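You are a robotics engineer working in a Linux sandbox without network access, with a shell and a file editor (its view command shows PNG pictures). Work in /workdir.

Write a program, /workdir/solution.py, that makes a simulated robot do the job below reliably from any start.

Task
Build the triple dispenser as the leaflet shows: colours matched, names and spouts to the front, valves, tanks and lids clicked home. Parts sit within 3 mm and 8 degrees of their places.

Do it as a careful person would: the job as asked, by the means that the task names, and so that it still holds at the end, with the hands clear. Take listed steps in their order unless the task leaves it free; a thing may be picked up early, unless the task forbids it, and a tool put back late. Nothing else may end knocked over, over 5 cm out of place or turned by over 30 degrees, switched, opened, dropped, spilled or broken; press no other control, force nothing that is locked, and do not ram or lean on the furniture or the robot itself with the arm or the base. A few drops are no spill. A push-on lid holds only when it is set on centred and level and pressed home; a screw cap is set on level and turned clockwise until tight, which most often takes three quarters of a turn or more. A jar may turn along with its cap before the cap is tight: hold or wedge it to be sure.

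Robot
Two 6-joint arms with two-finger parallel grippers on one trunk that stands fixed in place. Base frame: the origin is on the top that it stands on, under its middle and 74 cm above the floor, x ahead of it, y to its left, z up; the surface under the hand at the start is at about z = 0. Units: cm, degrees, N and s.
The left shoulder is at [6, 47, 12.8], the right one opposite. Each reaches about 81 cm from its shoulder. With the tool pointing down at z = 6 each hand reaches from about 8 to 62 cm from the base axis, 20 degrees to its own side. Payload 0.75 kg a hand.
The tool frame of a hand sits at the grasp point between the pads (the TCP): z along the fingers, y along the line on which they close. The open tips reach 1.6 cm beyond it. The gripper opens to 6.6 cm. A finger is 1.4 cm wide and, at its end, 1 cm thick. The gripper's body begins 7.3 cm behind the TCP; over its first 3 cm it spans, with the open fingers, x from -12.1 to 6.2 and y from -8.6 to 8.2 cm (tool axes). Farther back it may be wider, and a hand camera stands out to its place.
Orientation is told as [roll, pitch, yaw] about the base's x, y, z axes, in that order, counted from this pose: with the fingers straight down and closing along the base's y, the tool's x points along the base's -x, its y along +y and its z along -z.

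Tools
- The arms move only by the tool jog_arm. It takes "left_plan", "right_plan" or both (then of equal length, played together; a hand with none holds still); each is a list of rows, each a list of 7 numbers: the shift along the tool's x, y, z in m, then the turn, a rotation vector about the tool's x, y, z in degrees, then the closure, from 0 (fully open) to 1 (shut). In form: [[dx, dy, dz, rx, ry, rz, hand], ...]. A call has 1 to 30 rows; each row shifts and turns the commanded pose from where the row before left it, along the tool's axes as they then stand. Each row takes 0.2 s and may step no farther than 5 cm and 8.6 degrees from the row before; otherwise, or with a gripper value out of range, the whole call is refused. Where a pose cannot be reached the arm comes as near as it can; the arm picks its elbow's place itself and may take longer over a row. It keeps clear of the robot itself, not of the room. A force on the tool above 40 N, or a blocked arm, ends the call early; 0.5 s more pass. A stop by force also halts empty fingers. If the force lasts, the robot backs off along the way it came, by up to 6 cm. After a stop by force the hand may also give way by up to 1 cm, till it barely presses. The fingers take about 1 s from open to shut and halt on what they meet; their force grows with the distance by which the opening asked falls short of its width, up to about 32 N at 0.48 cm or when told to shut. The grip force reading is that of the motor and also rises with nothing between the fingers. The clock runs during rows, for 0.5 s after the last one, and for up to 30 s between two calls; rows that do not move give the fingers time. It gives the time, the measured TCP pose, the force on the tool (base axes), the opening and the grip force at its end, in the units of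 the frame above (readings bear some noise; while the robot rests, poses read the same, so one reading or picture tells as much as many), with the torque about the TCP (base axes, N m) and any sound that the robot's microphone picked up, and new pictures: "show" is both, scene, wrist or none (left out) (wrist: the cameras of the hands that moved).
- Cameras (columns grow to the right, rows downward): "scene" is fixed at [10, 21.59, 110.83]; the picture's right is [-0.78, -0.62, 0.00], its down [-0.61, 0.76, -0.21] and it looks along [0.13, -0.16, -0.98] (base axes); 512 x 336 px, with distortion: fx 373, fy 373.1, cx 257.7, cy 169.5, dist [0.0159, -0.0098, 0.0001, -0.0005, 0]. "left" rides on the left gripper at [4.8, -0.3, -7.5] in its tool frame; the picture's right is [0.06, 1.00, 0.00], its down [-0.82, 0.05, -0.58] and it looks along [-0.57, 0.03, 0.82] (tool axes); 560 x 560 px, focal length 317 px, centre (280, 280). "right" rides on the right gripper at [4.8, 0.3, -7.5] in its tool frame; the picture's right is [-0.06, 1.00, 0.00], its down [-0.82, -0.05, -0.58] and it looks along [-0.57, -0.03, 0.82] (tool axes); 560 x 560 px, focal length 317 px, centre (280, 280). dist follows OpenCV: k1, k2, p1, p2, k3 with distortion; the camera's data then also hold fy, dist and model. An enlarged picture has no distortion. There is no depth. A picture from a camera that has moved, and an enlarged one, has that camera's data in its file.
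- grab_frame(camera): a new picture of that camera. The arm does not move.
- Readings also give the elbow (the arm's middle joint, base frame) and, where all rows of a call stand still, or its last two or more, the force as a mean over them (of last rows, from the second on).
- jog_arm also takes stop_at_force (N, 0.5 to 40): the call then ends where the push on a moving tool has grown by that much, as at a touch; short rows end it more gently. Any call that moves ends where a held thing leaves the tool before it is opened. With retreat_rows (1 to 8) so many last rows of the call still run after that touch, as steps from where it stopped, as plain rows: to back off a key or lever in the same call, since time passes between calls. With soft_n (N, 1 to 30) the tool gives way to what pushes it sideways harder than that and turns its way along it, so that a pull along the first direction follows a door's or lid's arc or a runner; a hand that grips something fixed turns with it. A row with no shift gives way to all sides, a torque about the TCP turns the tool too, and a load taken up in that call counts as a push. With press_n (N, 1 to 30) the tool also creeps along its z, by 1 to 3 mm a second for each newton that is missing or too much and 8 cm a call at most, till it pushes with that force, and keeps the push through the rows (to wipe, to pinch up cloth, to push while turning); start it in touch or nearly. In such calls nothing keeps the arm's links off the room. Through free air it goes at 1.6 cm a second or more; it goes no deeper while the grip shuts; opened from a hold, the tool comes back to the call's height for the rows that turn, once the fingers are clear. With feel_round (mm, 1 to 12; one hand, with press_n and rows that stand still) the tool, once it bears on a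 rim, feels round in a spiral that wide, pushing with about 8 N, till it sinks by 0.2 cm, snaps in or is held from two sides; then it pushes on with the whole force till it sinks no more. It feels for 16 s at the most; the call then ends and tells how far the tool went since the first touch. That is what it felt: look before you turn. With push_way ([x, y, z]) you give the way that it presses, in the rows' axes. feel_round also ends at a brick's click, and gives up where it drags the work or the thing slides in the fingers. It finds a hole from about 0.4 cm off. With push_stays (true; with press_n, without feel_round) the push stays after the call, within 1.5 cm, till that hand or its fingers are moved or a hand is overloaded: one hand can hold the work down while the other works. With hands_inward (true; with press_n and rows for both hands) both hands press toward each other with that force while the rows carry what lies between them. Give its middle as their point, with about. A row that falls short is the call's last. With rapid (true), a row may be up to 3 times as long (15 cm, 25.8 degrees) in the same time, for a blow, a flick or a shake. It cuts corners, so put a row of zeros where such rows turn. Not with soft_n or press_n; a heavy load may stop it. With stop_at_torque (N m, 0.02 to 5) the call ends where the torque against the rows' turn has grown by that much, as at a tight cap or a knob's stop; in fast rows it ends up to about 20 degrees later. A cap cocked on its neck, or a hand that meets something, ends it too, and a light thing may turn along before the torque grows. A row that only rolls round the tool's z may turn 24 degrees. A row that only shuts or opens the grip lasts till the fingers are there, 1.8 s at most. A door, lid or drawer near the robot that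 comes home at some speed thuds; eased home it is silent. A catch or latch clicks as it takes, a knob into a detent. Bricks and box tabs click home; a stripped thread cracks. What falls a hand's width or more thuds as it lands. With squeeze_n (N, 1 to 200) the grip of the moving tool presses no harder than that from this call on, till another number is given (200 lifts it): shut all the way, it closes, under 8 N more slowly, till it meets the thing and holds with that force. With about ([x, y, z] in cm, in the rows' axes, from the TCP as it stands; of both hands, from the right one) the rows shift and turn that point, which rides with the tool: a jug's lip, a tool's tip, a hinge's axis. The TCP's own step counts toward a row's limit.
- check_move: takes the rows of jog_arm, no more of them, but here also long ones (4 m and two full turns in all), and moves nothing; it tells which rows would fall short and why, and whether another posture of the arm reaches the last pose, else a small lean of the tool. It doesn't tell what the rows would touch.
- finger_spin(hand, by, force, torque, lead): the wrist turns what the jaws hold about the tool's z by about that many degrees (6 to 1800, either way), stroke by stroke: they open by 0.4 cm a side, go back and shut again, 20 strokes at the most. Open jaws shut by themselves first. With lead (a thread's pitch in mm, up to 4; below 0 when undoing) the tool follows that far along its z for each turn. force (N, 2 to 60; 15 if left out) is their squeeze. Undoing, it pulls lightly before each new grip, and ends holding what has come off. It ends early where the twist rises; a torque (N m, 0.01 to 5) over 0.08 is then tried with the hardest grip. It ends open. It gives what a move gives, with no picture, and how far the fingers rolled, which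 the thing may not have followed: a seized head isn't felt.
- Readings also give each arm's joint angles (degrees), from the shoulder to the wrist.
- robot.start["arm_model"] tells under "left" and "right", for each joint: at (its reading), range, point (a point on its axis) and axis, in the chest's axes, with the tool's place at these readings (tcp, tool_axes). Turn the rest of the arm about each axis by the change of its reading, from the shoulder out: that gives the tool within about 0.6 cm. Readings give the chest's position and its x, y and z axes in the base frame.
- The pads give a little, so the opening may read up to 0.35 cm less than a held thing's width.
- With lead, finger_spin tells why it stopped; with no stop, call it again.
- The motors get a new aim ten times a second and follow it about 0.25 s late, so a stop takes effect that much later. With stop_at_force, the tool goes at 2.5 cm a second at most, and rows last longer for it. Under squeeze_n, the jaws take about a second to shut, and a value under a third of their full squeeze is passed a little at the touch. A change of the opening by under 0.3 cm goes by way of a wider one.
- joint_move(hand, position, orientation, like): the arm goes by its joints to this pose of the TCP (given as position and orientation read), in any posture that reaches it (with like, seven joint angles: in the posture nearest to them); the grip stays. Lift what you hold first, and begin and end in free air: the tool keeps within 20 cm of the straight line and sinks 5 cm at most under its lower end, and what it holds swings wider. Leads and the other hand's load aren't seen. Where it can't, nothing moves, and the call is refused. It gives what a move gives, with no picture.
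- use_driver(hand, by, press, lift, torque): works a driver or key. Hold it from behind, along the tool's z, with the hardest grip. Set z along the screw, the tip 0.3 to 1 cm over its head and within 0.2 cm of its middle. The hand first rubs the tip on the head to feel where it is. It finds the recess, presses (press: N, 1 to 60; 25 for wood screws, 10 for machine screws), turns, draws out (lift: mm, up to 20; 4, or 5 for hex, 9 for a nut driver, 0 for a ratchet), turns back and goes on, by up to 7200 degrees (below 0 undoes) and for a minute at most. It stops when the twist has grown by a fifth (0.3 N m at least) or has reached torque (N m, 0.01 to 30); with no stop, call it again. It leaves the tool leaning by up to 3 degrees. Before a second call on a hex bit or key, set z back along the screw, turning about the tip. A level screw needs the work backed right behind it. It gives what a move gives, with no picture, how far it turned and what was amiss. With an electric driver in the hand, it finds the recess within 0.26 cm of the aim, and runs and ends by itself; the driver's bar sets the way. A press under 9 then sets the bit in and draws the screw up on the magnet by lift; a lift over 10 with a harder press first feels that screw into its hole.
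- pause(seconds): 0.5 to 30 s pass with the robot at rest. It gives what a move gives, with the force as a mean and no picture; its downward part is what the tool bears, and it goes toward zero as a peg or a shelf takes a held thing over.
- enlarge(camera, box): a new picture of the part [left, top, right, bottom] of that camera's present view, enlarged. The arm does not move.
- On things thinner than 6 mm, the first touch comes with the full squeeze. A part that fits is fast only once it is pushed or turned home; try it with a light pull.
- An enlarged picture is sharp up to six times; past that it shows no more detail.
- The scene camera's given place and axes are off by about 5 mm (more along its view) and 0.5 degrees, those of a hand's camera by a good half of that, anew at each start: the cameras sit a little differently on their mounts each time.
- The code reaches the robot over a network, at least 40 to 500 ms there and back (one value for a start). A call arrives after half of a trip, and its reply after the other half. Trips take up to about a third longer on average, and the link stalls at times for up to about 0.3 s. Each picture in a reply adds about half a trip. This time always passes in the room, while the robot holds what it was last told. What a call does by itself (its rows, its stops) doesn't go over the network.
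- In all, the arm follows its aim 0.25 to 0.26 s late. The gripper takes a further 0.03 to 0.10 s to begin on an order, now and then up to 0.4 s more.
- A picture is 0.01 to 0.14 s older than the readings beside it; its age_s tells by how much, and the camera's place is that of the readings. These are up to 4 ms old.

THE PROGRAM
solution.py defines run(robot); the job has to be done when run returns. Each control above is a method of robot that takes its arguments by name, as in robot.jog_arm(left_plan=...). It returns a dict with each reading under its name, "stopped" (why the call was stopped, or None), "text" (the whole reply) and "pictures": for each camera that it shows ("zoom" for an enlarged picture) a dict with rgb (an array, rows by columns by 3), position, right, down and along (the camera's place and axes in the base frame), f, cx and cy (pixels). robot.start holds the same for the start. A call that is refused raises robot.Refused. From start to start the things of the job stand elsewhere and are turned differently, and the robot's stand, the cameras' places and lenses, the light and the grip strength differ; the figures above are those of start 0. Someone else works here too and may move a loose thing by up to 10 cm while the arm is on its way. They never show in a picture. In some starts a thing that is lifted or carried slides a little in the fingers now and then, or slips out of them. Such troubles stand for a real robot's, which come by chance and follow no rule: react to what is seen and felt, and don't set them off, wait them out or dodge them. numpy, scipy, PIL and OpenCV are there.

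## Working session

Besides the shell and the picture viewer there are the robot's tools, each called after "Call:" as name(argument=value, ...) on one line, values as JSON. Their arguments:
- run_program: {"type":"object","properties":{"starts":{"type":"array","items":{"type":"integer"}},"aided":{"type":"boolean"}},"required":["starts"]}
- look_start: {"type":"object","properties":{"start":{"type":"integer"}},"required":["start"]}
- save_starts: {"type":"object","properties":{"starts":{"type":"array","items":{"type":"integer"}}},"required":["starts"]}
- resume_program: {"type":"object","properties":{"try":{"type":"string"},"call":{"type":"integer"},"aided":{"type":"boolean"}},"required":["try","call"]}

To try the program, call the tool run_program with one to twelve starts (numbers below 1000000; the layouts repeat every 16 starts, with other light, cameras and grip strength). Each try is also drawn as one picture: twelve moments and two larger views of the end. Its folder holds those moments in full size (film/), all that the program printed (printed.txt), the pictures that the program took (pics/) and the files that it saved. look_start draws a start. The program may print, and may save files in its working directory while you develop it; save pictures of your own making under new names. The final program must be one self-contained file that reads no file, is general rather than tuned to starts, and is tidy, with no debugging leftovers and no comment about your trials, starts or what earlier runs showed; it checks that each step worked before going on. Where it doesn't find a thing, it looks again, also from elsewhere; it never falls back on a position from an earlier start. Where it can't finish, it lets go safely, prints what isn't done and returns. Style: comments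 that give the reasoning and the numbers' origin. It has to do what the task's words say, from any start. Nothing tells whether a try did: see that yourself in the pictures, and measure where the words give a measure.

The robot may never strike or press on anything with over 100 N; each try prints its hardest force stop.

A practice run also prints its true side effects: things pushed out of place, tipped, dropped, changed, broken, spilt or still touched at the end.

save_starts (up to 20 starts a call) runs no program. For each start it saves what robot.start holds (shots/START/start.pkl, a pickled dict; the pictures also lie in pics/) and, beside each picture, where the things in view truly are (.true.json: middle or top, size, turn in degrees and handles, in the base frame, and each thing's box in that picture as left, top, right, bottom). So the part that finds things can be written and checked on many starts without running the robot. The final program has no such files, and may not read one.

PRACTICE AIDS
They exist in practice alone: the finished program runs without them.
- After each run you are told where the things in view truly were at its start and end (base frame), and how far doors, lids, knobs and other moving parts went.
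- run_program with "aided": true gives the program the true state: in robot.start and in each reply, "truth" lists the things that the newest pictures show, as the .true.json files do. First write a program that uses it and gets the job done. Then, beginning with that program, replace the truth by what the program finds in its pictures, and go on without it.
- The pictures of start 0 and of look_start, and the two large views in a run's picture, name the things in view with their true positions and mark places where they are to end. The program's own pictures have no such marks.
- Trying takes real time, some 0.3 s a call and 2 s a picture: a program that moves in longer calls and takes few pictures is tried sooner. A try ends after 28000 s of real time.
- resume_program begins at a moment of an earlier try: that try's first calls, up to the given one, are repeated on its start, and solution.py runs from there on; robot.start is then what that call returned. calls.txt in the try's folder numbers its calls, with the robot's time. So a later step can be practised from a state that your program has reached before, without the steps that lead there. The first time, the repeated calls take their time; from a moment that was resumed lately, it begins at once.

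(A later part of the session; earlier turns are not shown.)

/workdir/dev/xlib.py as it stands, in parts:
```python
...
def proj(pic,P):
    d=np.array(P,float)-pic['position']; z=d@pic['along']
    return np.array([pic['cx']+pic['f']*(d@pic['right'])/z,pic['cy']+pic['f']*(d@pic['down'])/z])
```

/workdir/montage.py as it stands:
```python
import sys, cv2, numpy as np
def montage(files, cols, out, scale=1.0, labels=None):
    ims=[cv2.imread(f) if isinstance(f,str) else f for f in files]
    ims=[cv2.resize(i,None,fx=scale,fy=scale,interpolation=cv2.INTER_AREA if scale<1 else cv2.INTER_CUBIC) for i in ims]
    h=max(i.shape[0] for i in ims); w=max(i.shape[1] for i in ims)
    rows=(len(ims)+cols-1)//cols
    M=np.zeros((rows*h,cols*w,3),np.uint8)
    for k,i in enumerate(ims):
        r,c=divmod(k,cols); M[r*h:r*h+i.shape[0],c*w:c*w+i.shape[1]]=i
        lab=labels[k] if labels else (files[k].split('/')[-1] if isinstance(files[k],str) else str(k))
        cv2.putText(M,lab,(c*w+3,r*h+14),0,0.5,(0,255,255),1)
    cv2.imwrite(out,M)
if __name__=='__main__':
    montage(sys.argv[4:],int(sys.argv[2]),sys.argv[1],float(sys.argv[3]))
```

View /workdir/v/a.png

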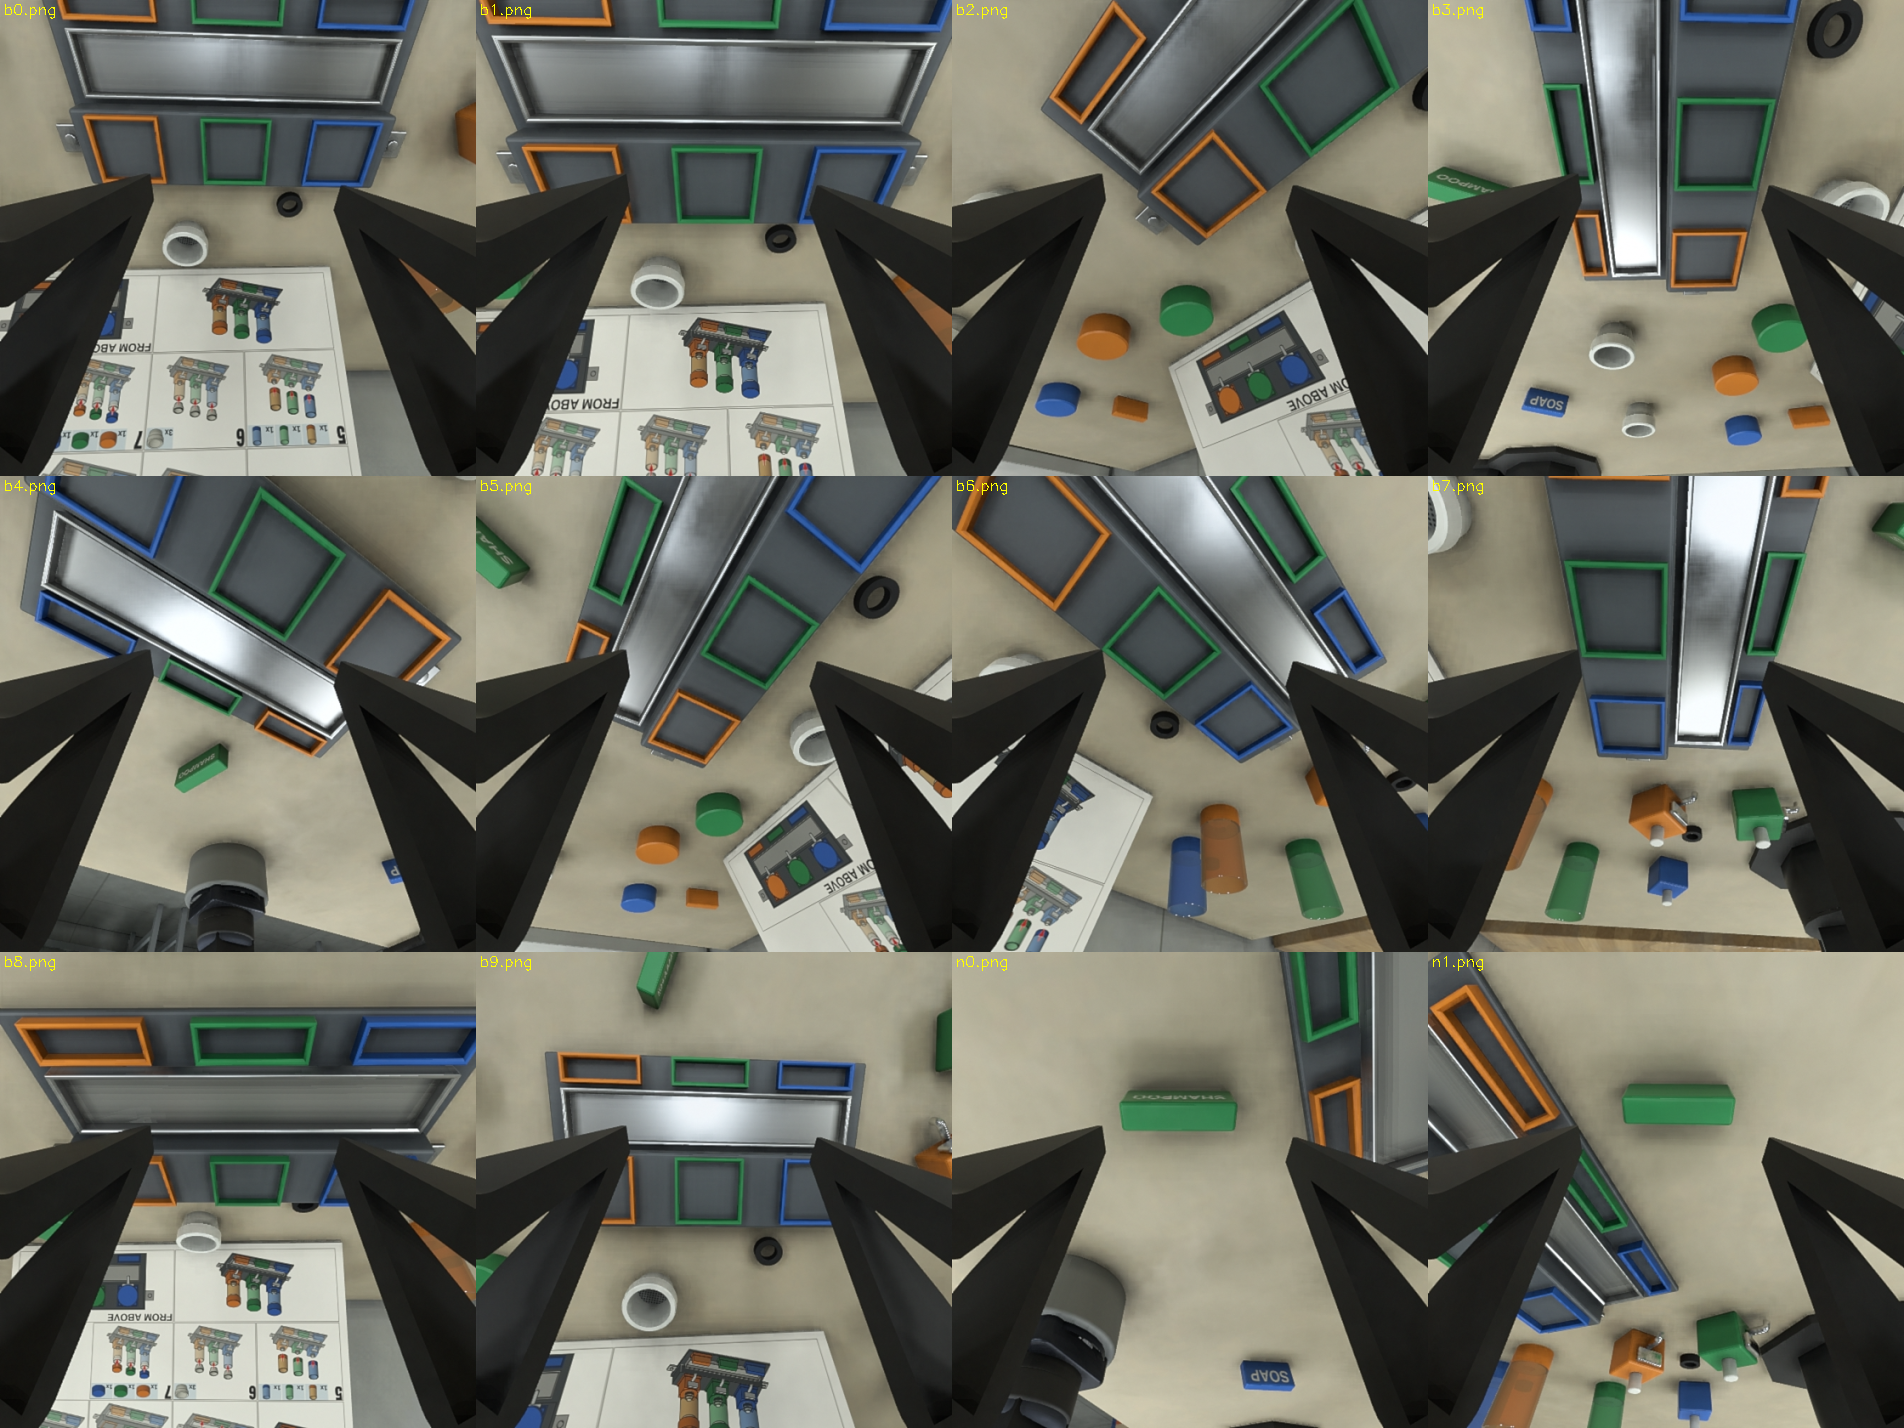

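View /workdir/v/b.png

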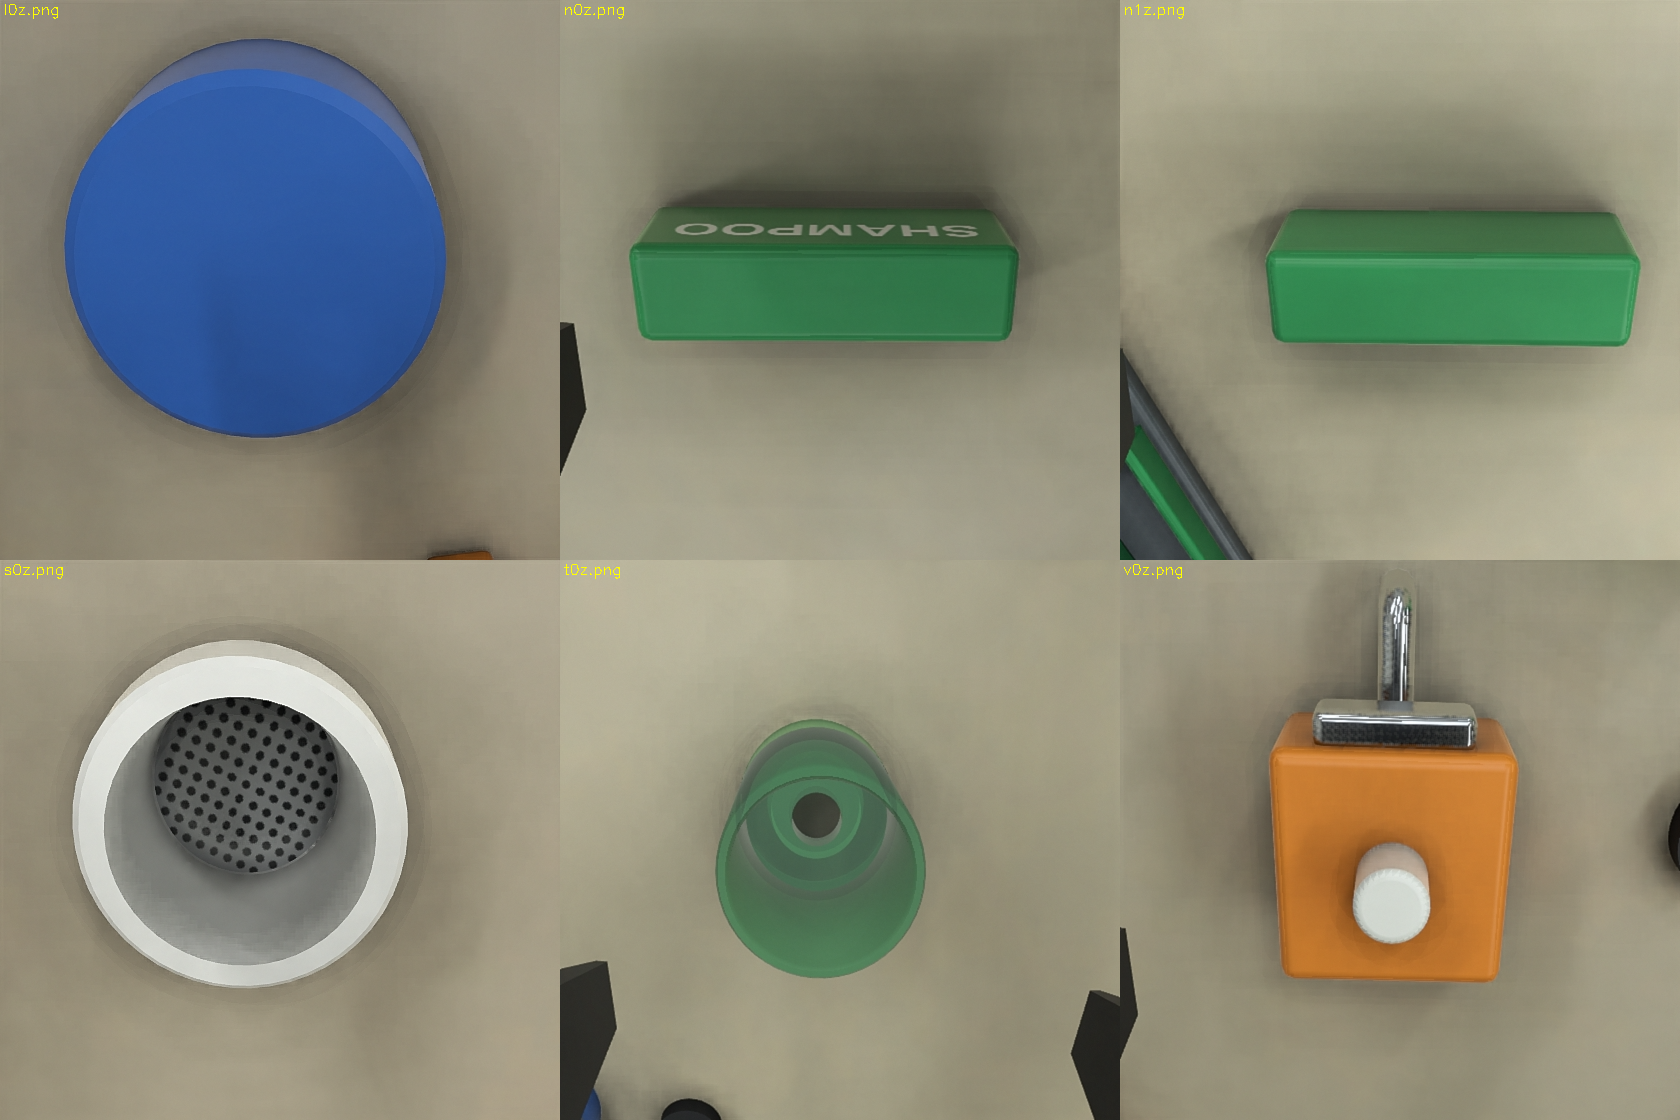

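```bash
cd /workdir; cat > rect.py <<'E'
import sys; sys.path.insert(0,'dev')
from xlib import *
def loadpic(p):
    d=json.load(open(p+'.json')); d={k:(np.array(v) if isinstance(v,list) else v) for k,v in d.items()}
    d['rgb']=cv2.imread(p+'.png')[:,:,::-1].copy(); return d
def ortho(pic,x0,x1,y0,y1,z,s):
    X,Y=np.meshgrid(np.arange(x1,x0,-1/s),np.arange(y1,y0,-1/s),indexing='ij')
    u=proj(pic,np.stack([X,Y,0*X+z],-1)).astype(np.float32)
    im=cv2.remap(pic['rgb'],u[0],u[1],cv2.INTER_CUBIC)[:,:,::-1].copy()
    return im
def grid(im,x0,x1,y0,y1,s,st=1):
    for x in range(int(np.ceil(x0)),int(x1)+1):
        if x%st==0: cv2.line(im,(0,int((x1-x)*s)),(12,int((x1-x)*s)),(0,0,255)); cv2.putText(im,str(x),(14,int((x1-x)*s)+4),0,0.4,(0,0,255))
    for y in range(int(np.ceil(y0)),int(y1)+1):
        if y%st==0: cv2.line(im,(int((y1-y)*s),0),(int((y1-y)*s),12),(0,0,255)); cv2.putText(im,str(y),(int((y1-y)*s)-6,24),0,0.4,(0,0,255))
    return im
E
python3 -c "
from rect import *
pic=loadpic('runs/002_start9/pics/006_zoom')
cv2.imwrite('v/a.png',grid(ortho(pic,16,42,-3,32,2,40),16,42,-3,32,40))
S=set()
for i in range(16):
    for t in json.load(open('shots/%d/pics/000_scene.true.json'%i))['things']: S.add((t['name'],tuple(t['size']),t['tilt']))
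print(S)
from montage import montage
ims=[]
for i in range(16):
    p=pickle.load(open('shots/%d/start.pkl'%i,'rb'))['pictures']['scene']
    ims.append(grid(ortho(p,-5,80,-60,70,0,3.8),-5,80,-60,70,3.8,10))
montage(ims,4,'v/b.png')
"
```

```text
{('rubber seal', (2.6, 2.6, 0.9), 0), ('dispenser tank', (4.8, 4.8, 8.0), 0), ('strainer', (4.7, 4.7, 3.0), 0), ('name plate', (5.4, 1.4, 2.4), 0), ('dosing valve', (4.6, 7.2, 5.2), 0), ('tank lid', (5.4, 5.4, 2.4), 0)}
```

View /workdir/v/a.png

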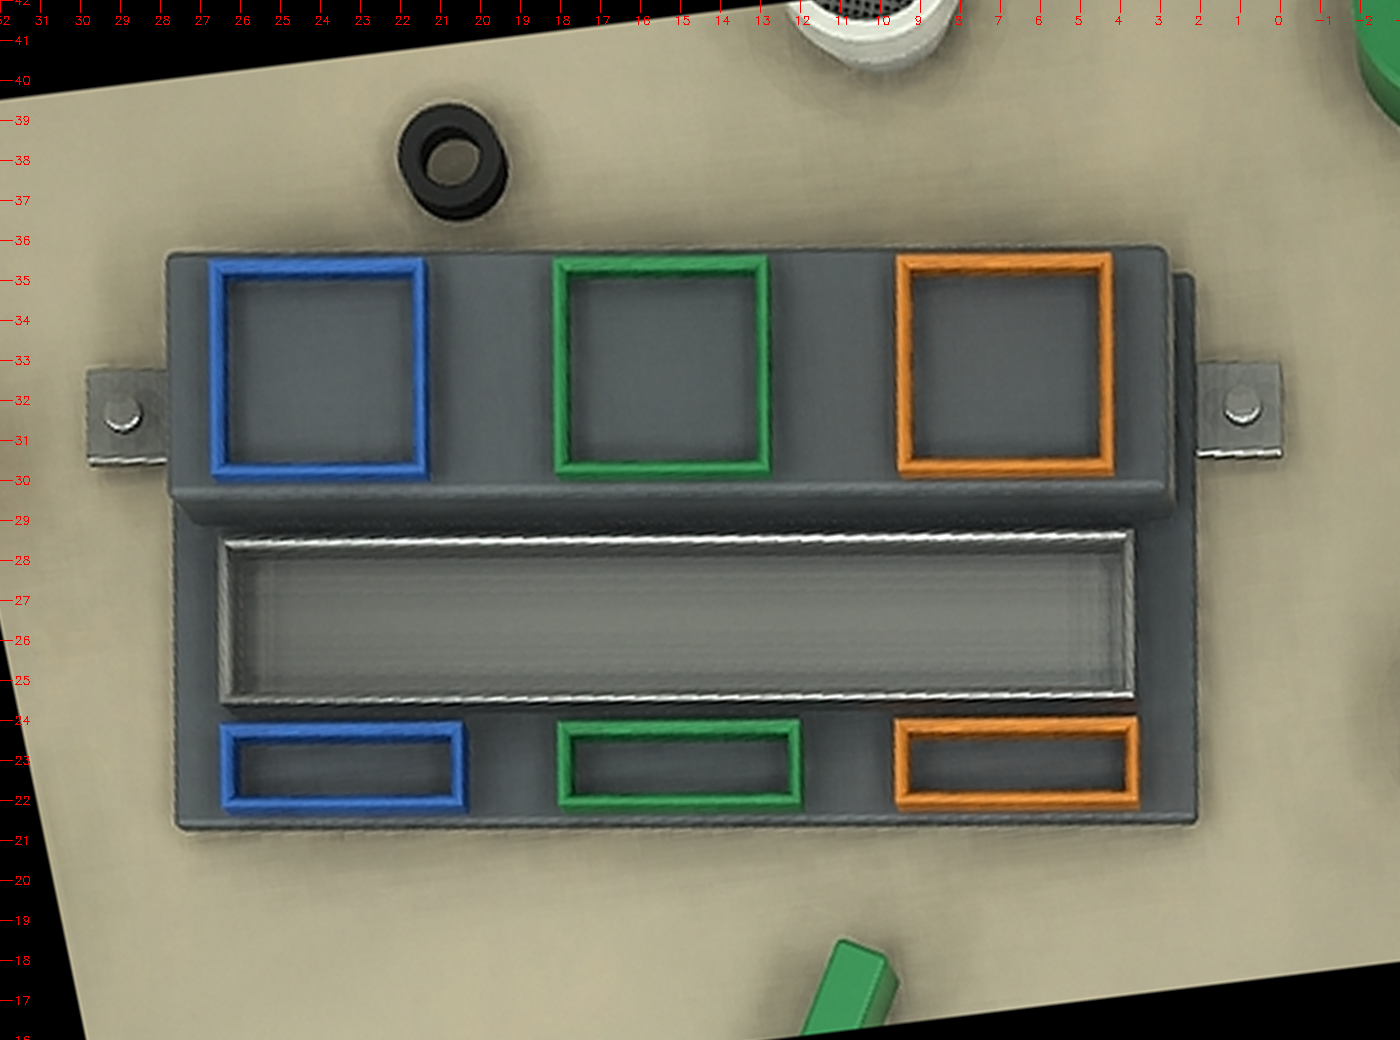

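View /workdir/v/b.png

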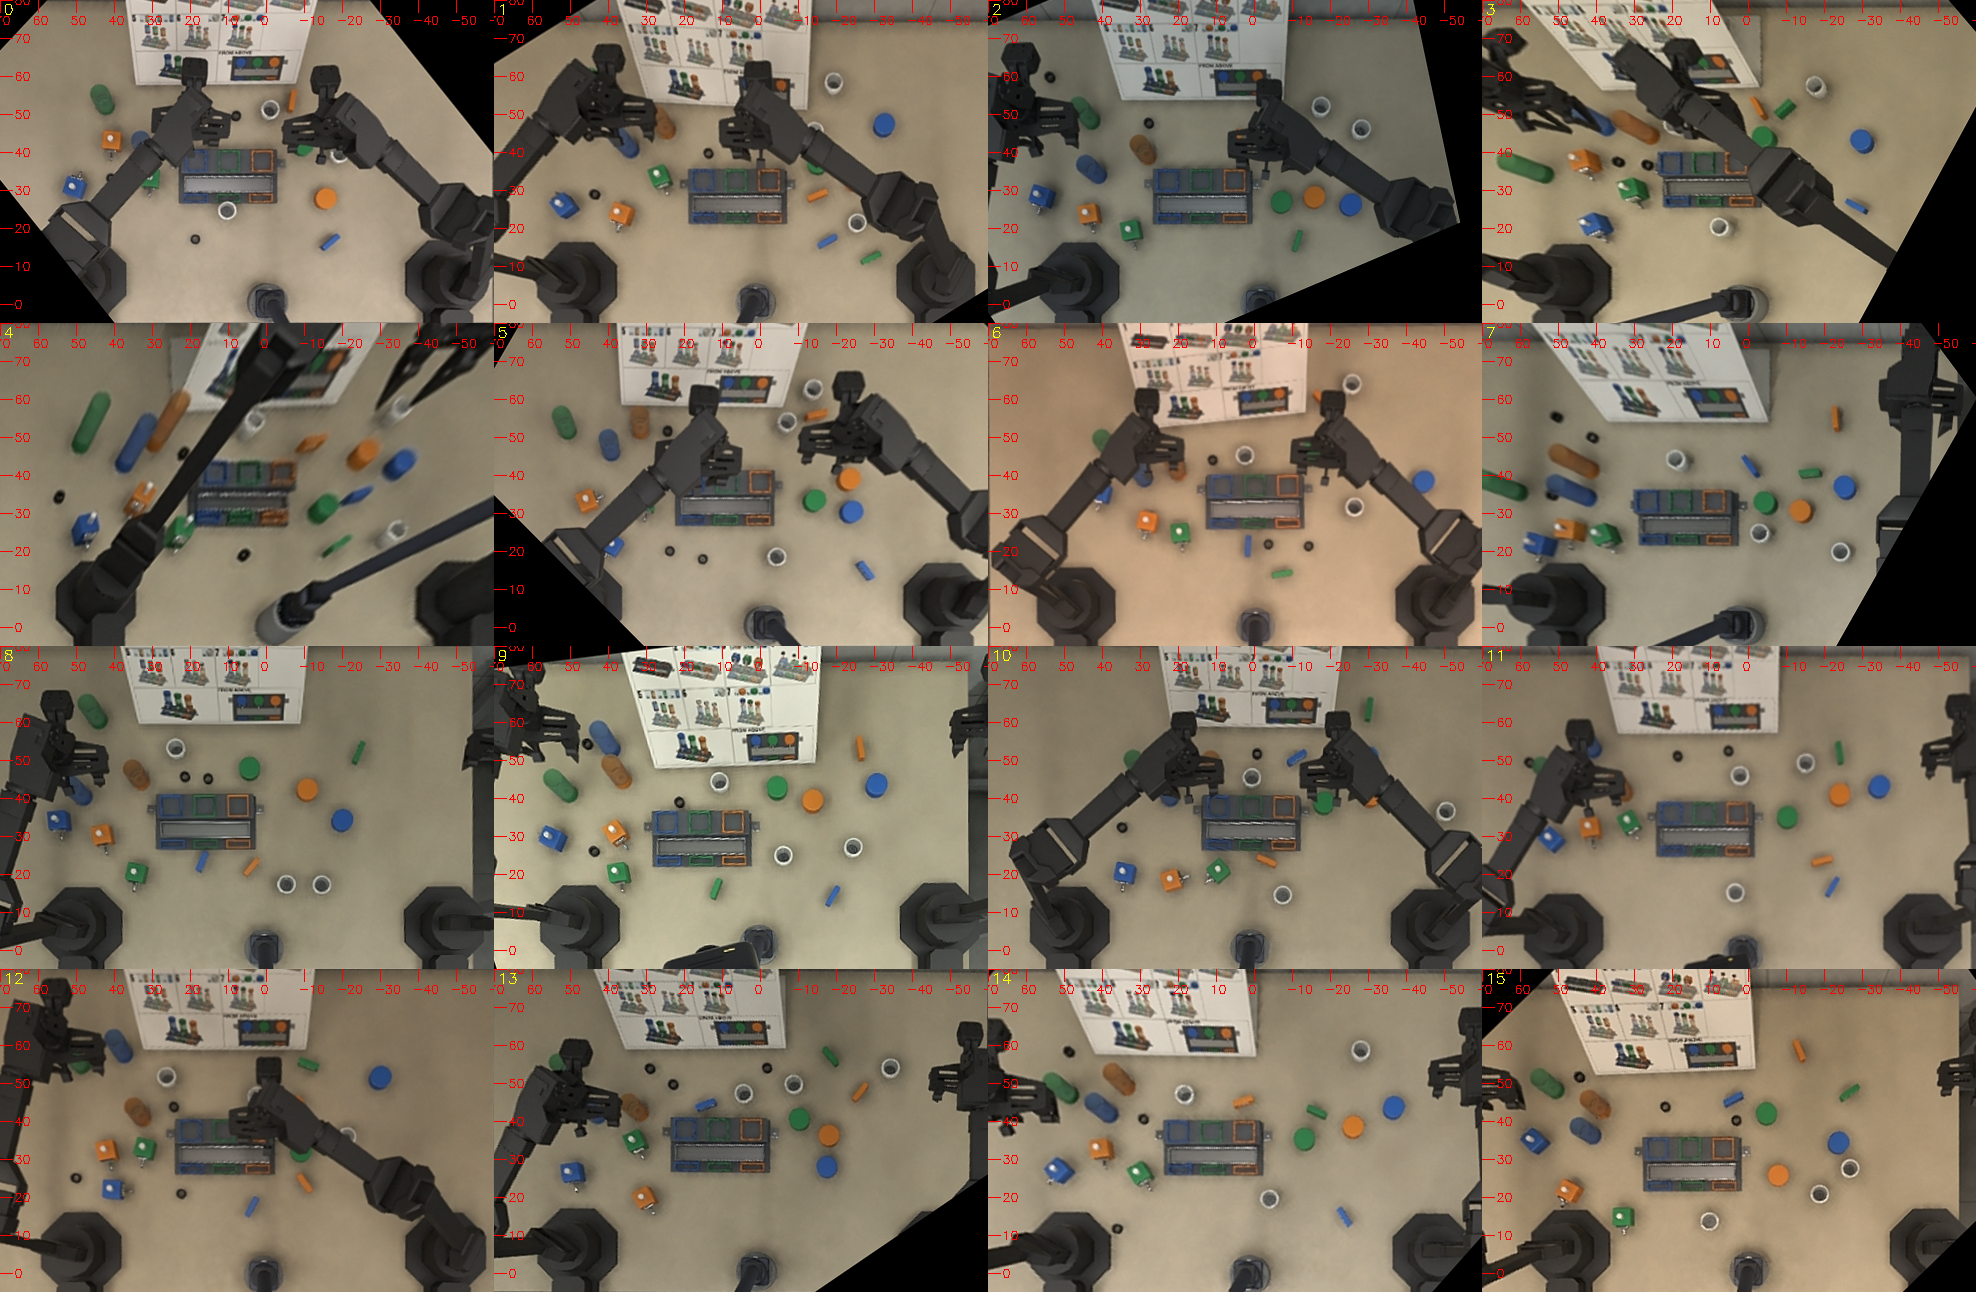

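```bash
cd /workdir; python3 -c "
from rect import *
from montage import montage
ims=[]
for i in range(16):
    p=pickle.load(open('shots/%d/start.pkl'%i,'rb'))['pictures']
    ims+= [p['left']['rgb'][:,:,::-1],p['right']['rgb'][:,:,::-1]]
montage(ims,8,'v/b.png',0.44)
"
```

```text
(no output)
```

View /workdir/v/b.png

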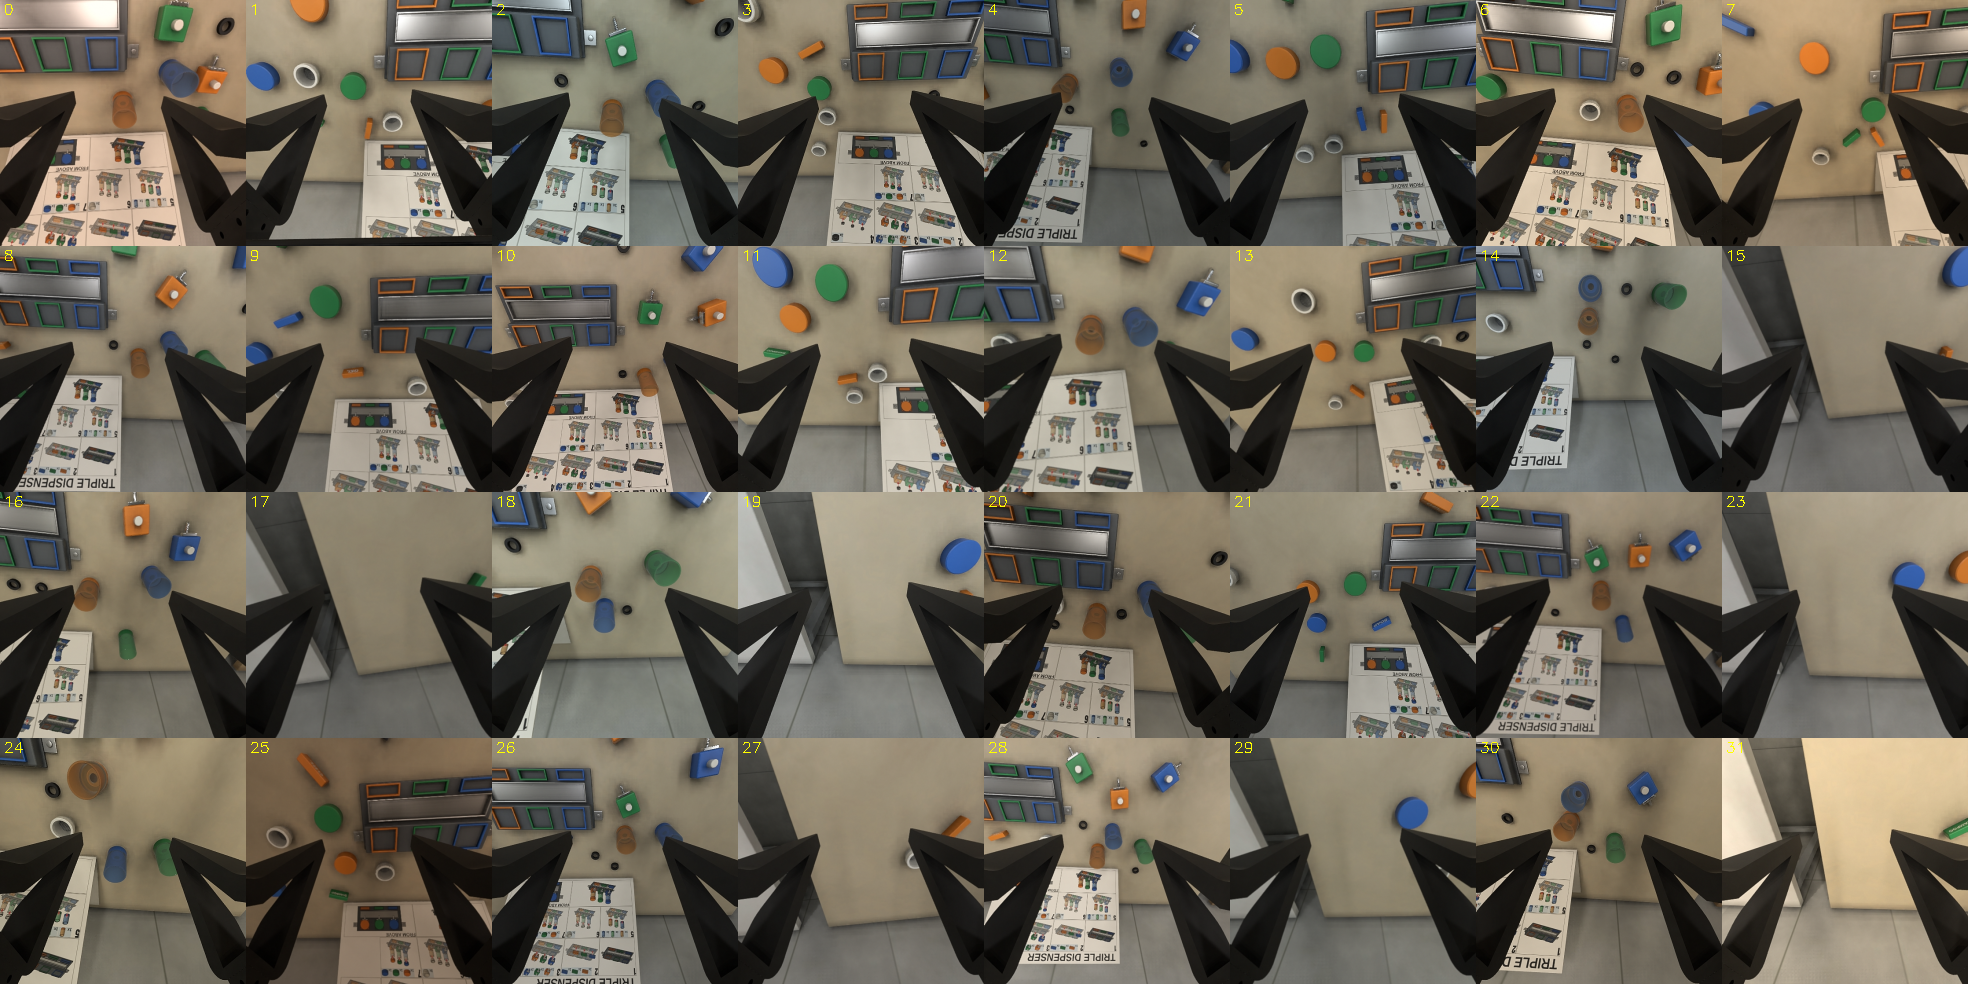

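```bash
cd /workdir; python3 -c "
from rect import *
from montage import montage
ims=[]
def table(rgb):
    p=rgb[::4,::4].reshape(-1,3).astype(float); p=p[p.sum(1)>200]
    c=np.log(p[:,[0,2]]/p[:,[1]]+1e-3)
    m=np.median(c,0)
    for r in (0.15,0.08,0.05,0.05): 
        k=np.linalg.norm(c-m,axis=1)<r; m=np.median(c[k],0)
    return np.median(p[k],0)
for i,c in [(0,'left'),(0,'right'),(2,'left'),(3,'right'),(7,'left'),(12,'right'),(14,'left'),(9,'left')]:
    rgb=pickle.load(open('shots/%d/start.pkl'%i,'rb'))['pictures'][c]['rgb']
    t=table(rgb[:300]); print(t)
    n=cv2.GaussianBlur(rgb[:330],(0,0),1.0)/t
    ims.append(np.clip(n*170,0,255).astype(np.uint8)[:,:,::-1])
    m=n.mean(2,keepdims=True); ch=(n-m)/(m+0.08)
    u=(ch[...,0]-ch[...,2])/2**.5; v=(2*ch[...,1]-ch[...,0]-ch[...,2])/6**.5
    S=np.zeros((330,560,3),np.uint8)
    for g in np.arange(-1,1.01,.2):
        cv2.line(S,(int(280+g*200),0),(int(280+g*200),330),(70,70,70));cv2.line(S,(0,int(220-g*200)),(560,int(220-g*200)),(70,70,70))
    S[np.clip(220-v*200,0,329).astype(int),np.clip(280+u*200,0,559).astype(int)]=np.clip(n*200+30,0,255)[:,:,::-1]
    ims.append(S)
montage(ims,4,'v/b.png',0.9)
"
```

```text
[164. 136. 105.]
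[162. 149. 123.]
[117. 111.  95.]
[175. 149. 113.]
[135. 132. 116.]
[113.  93.  70.]
[162. 148. 124.]
[153. 148. 126.]
```

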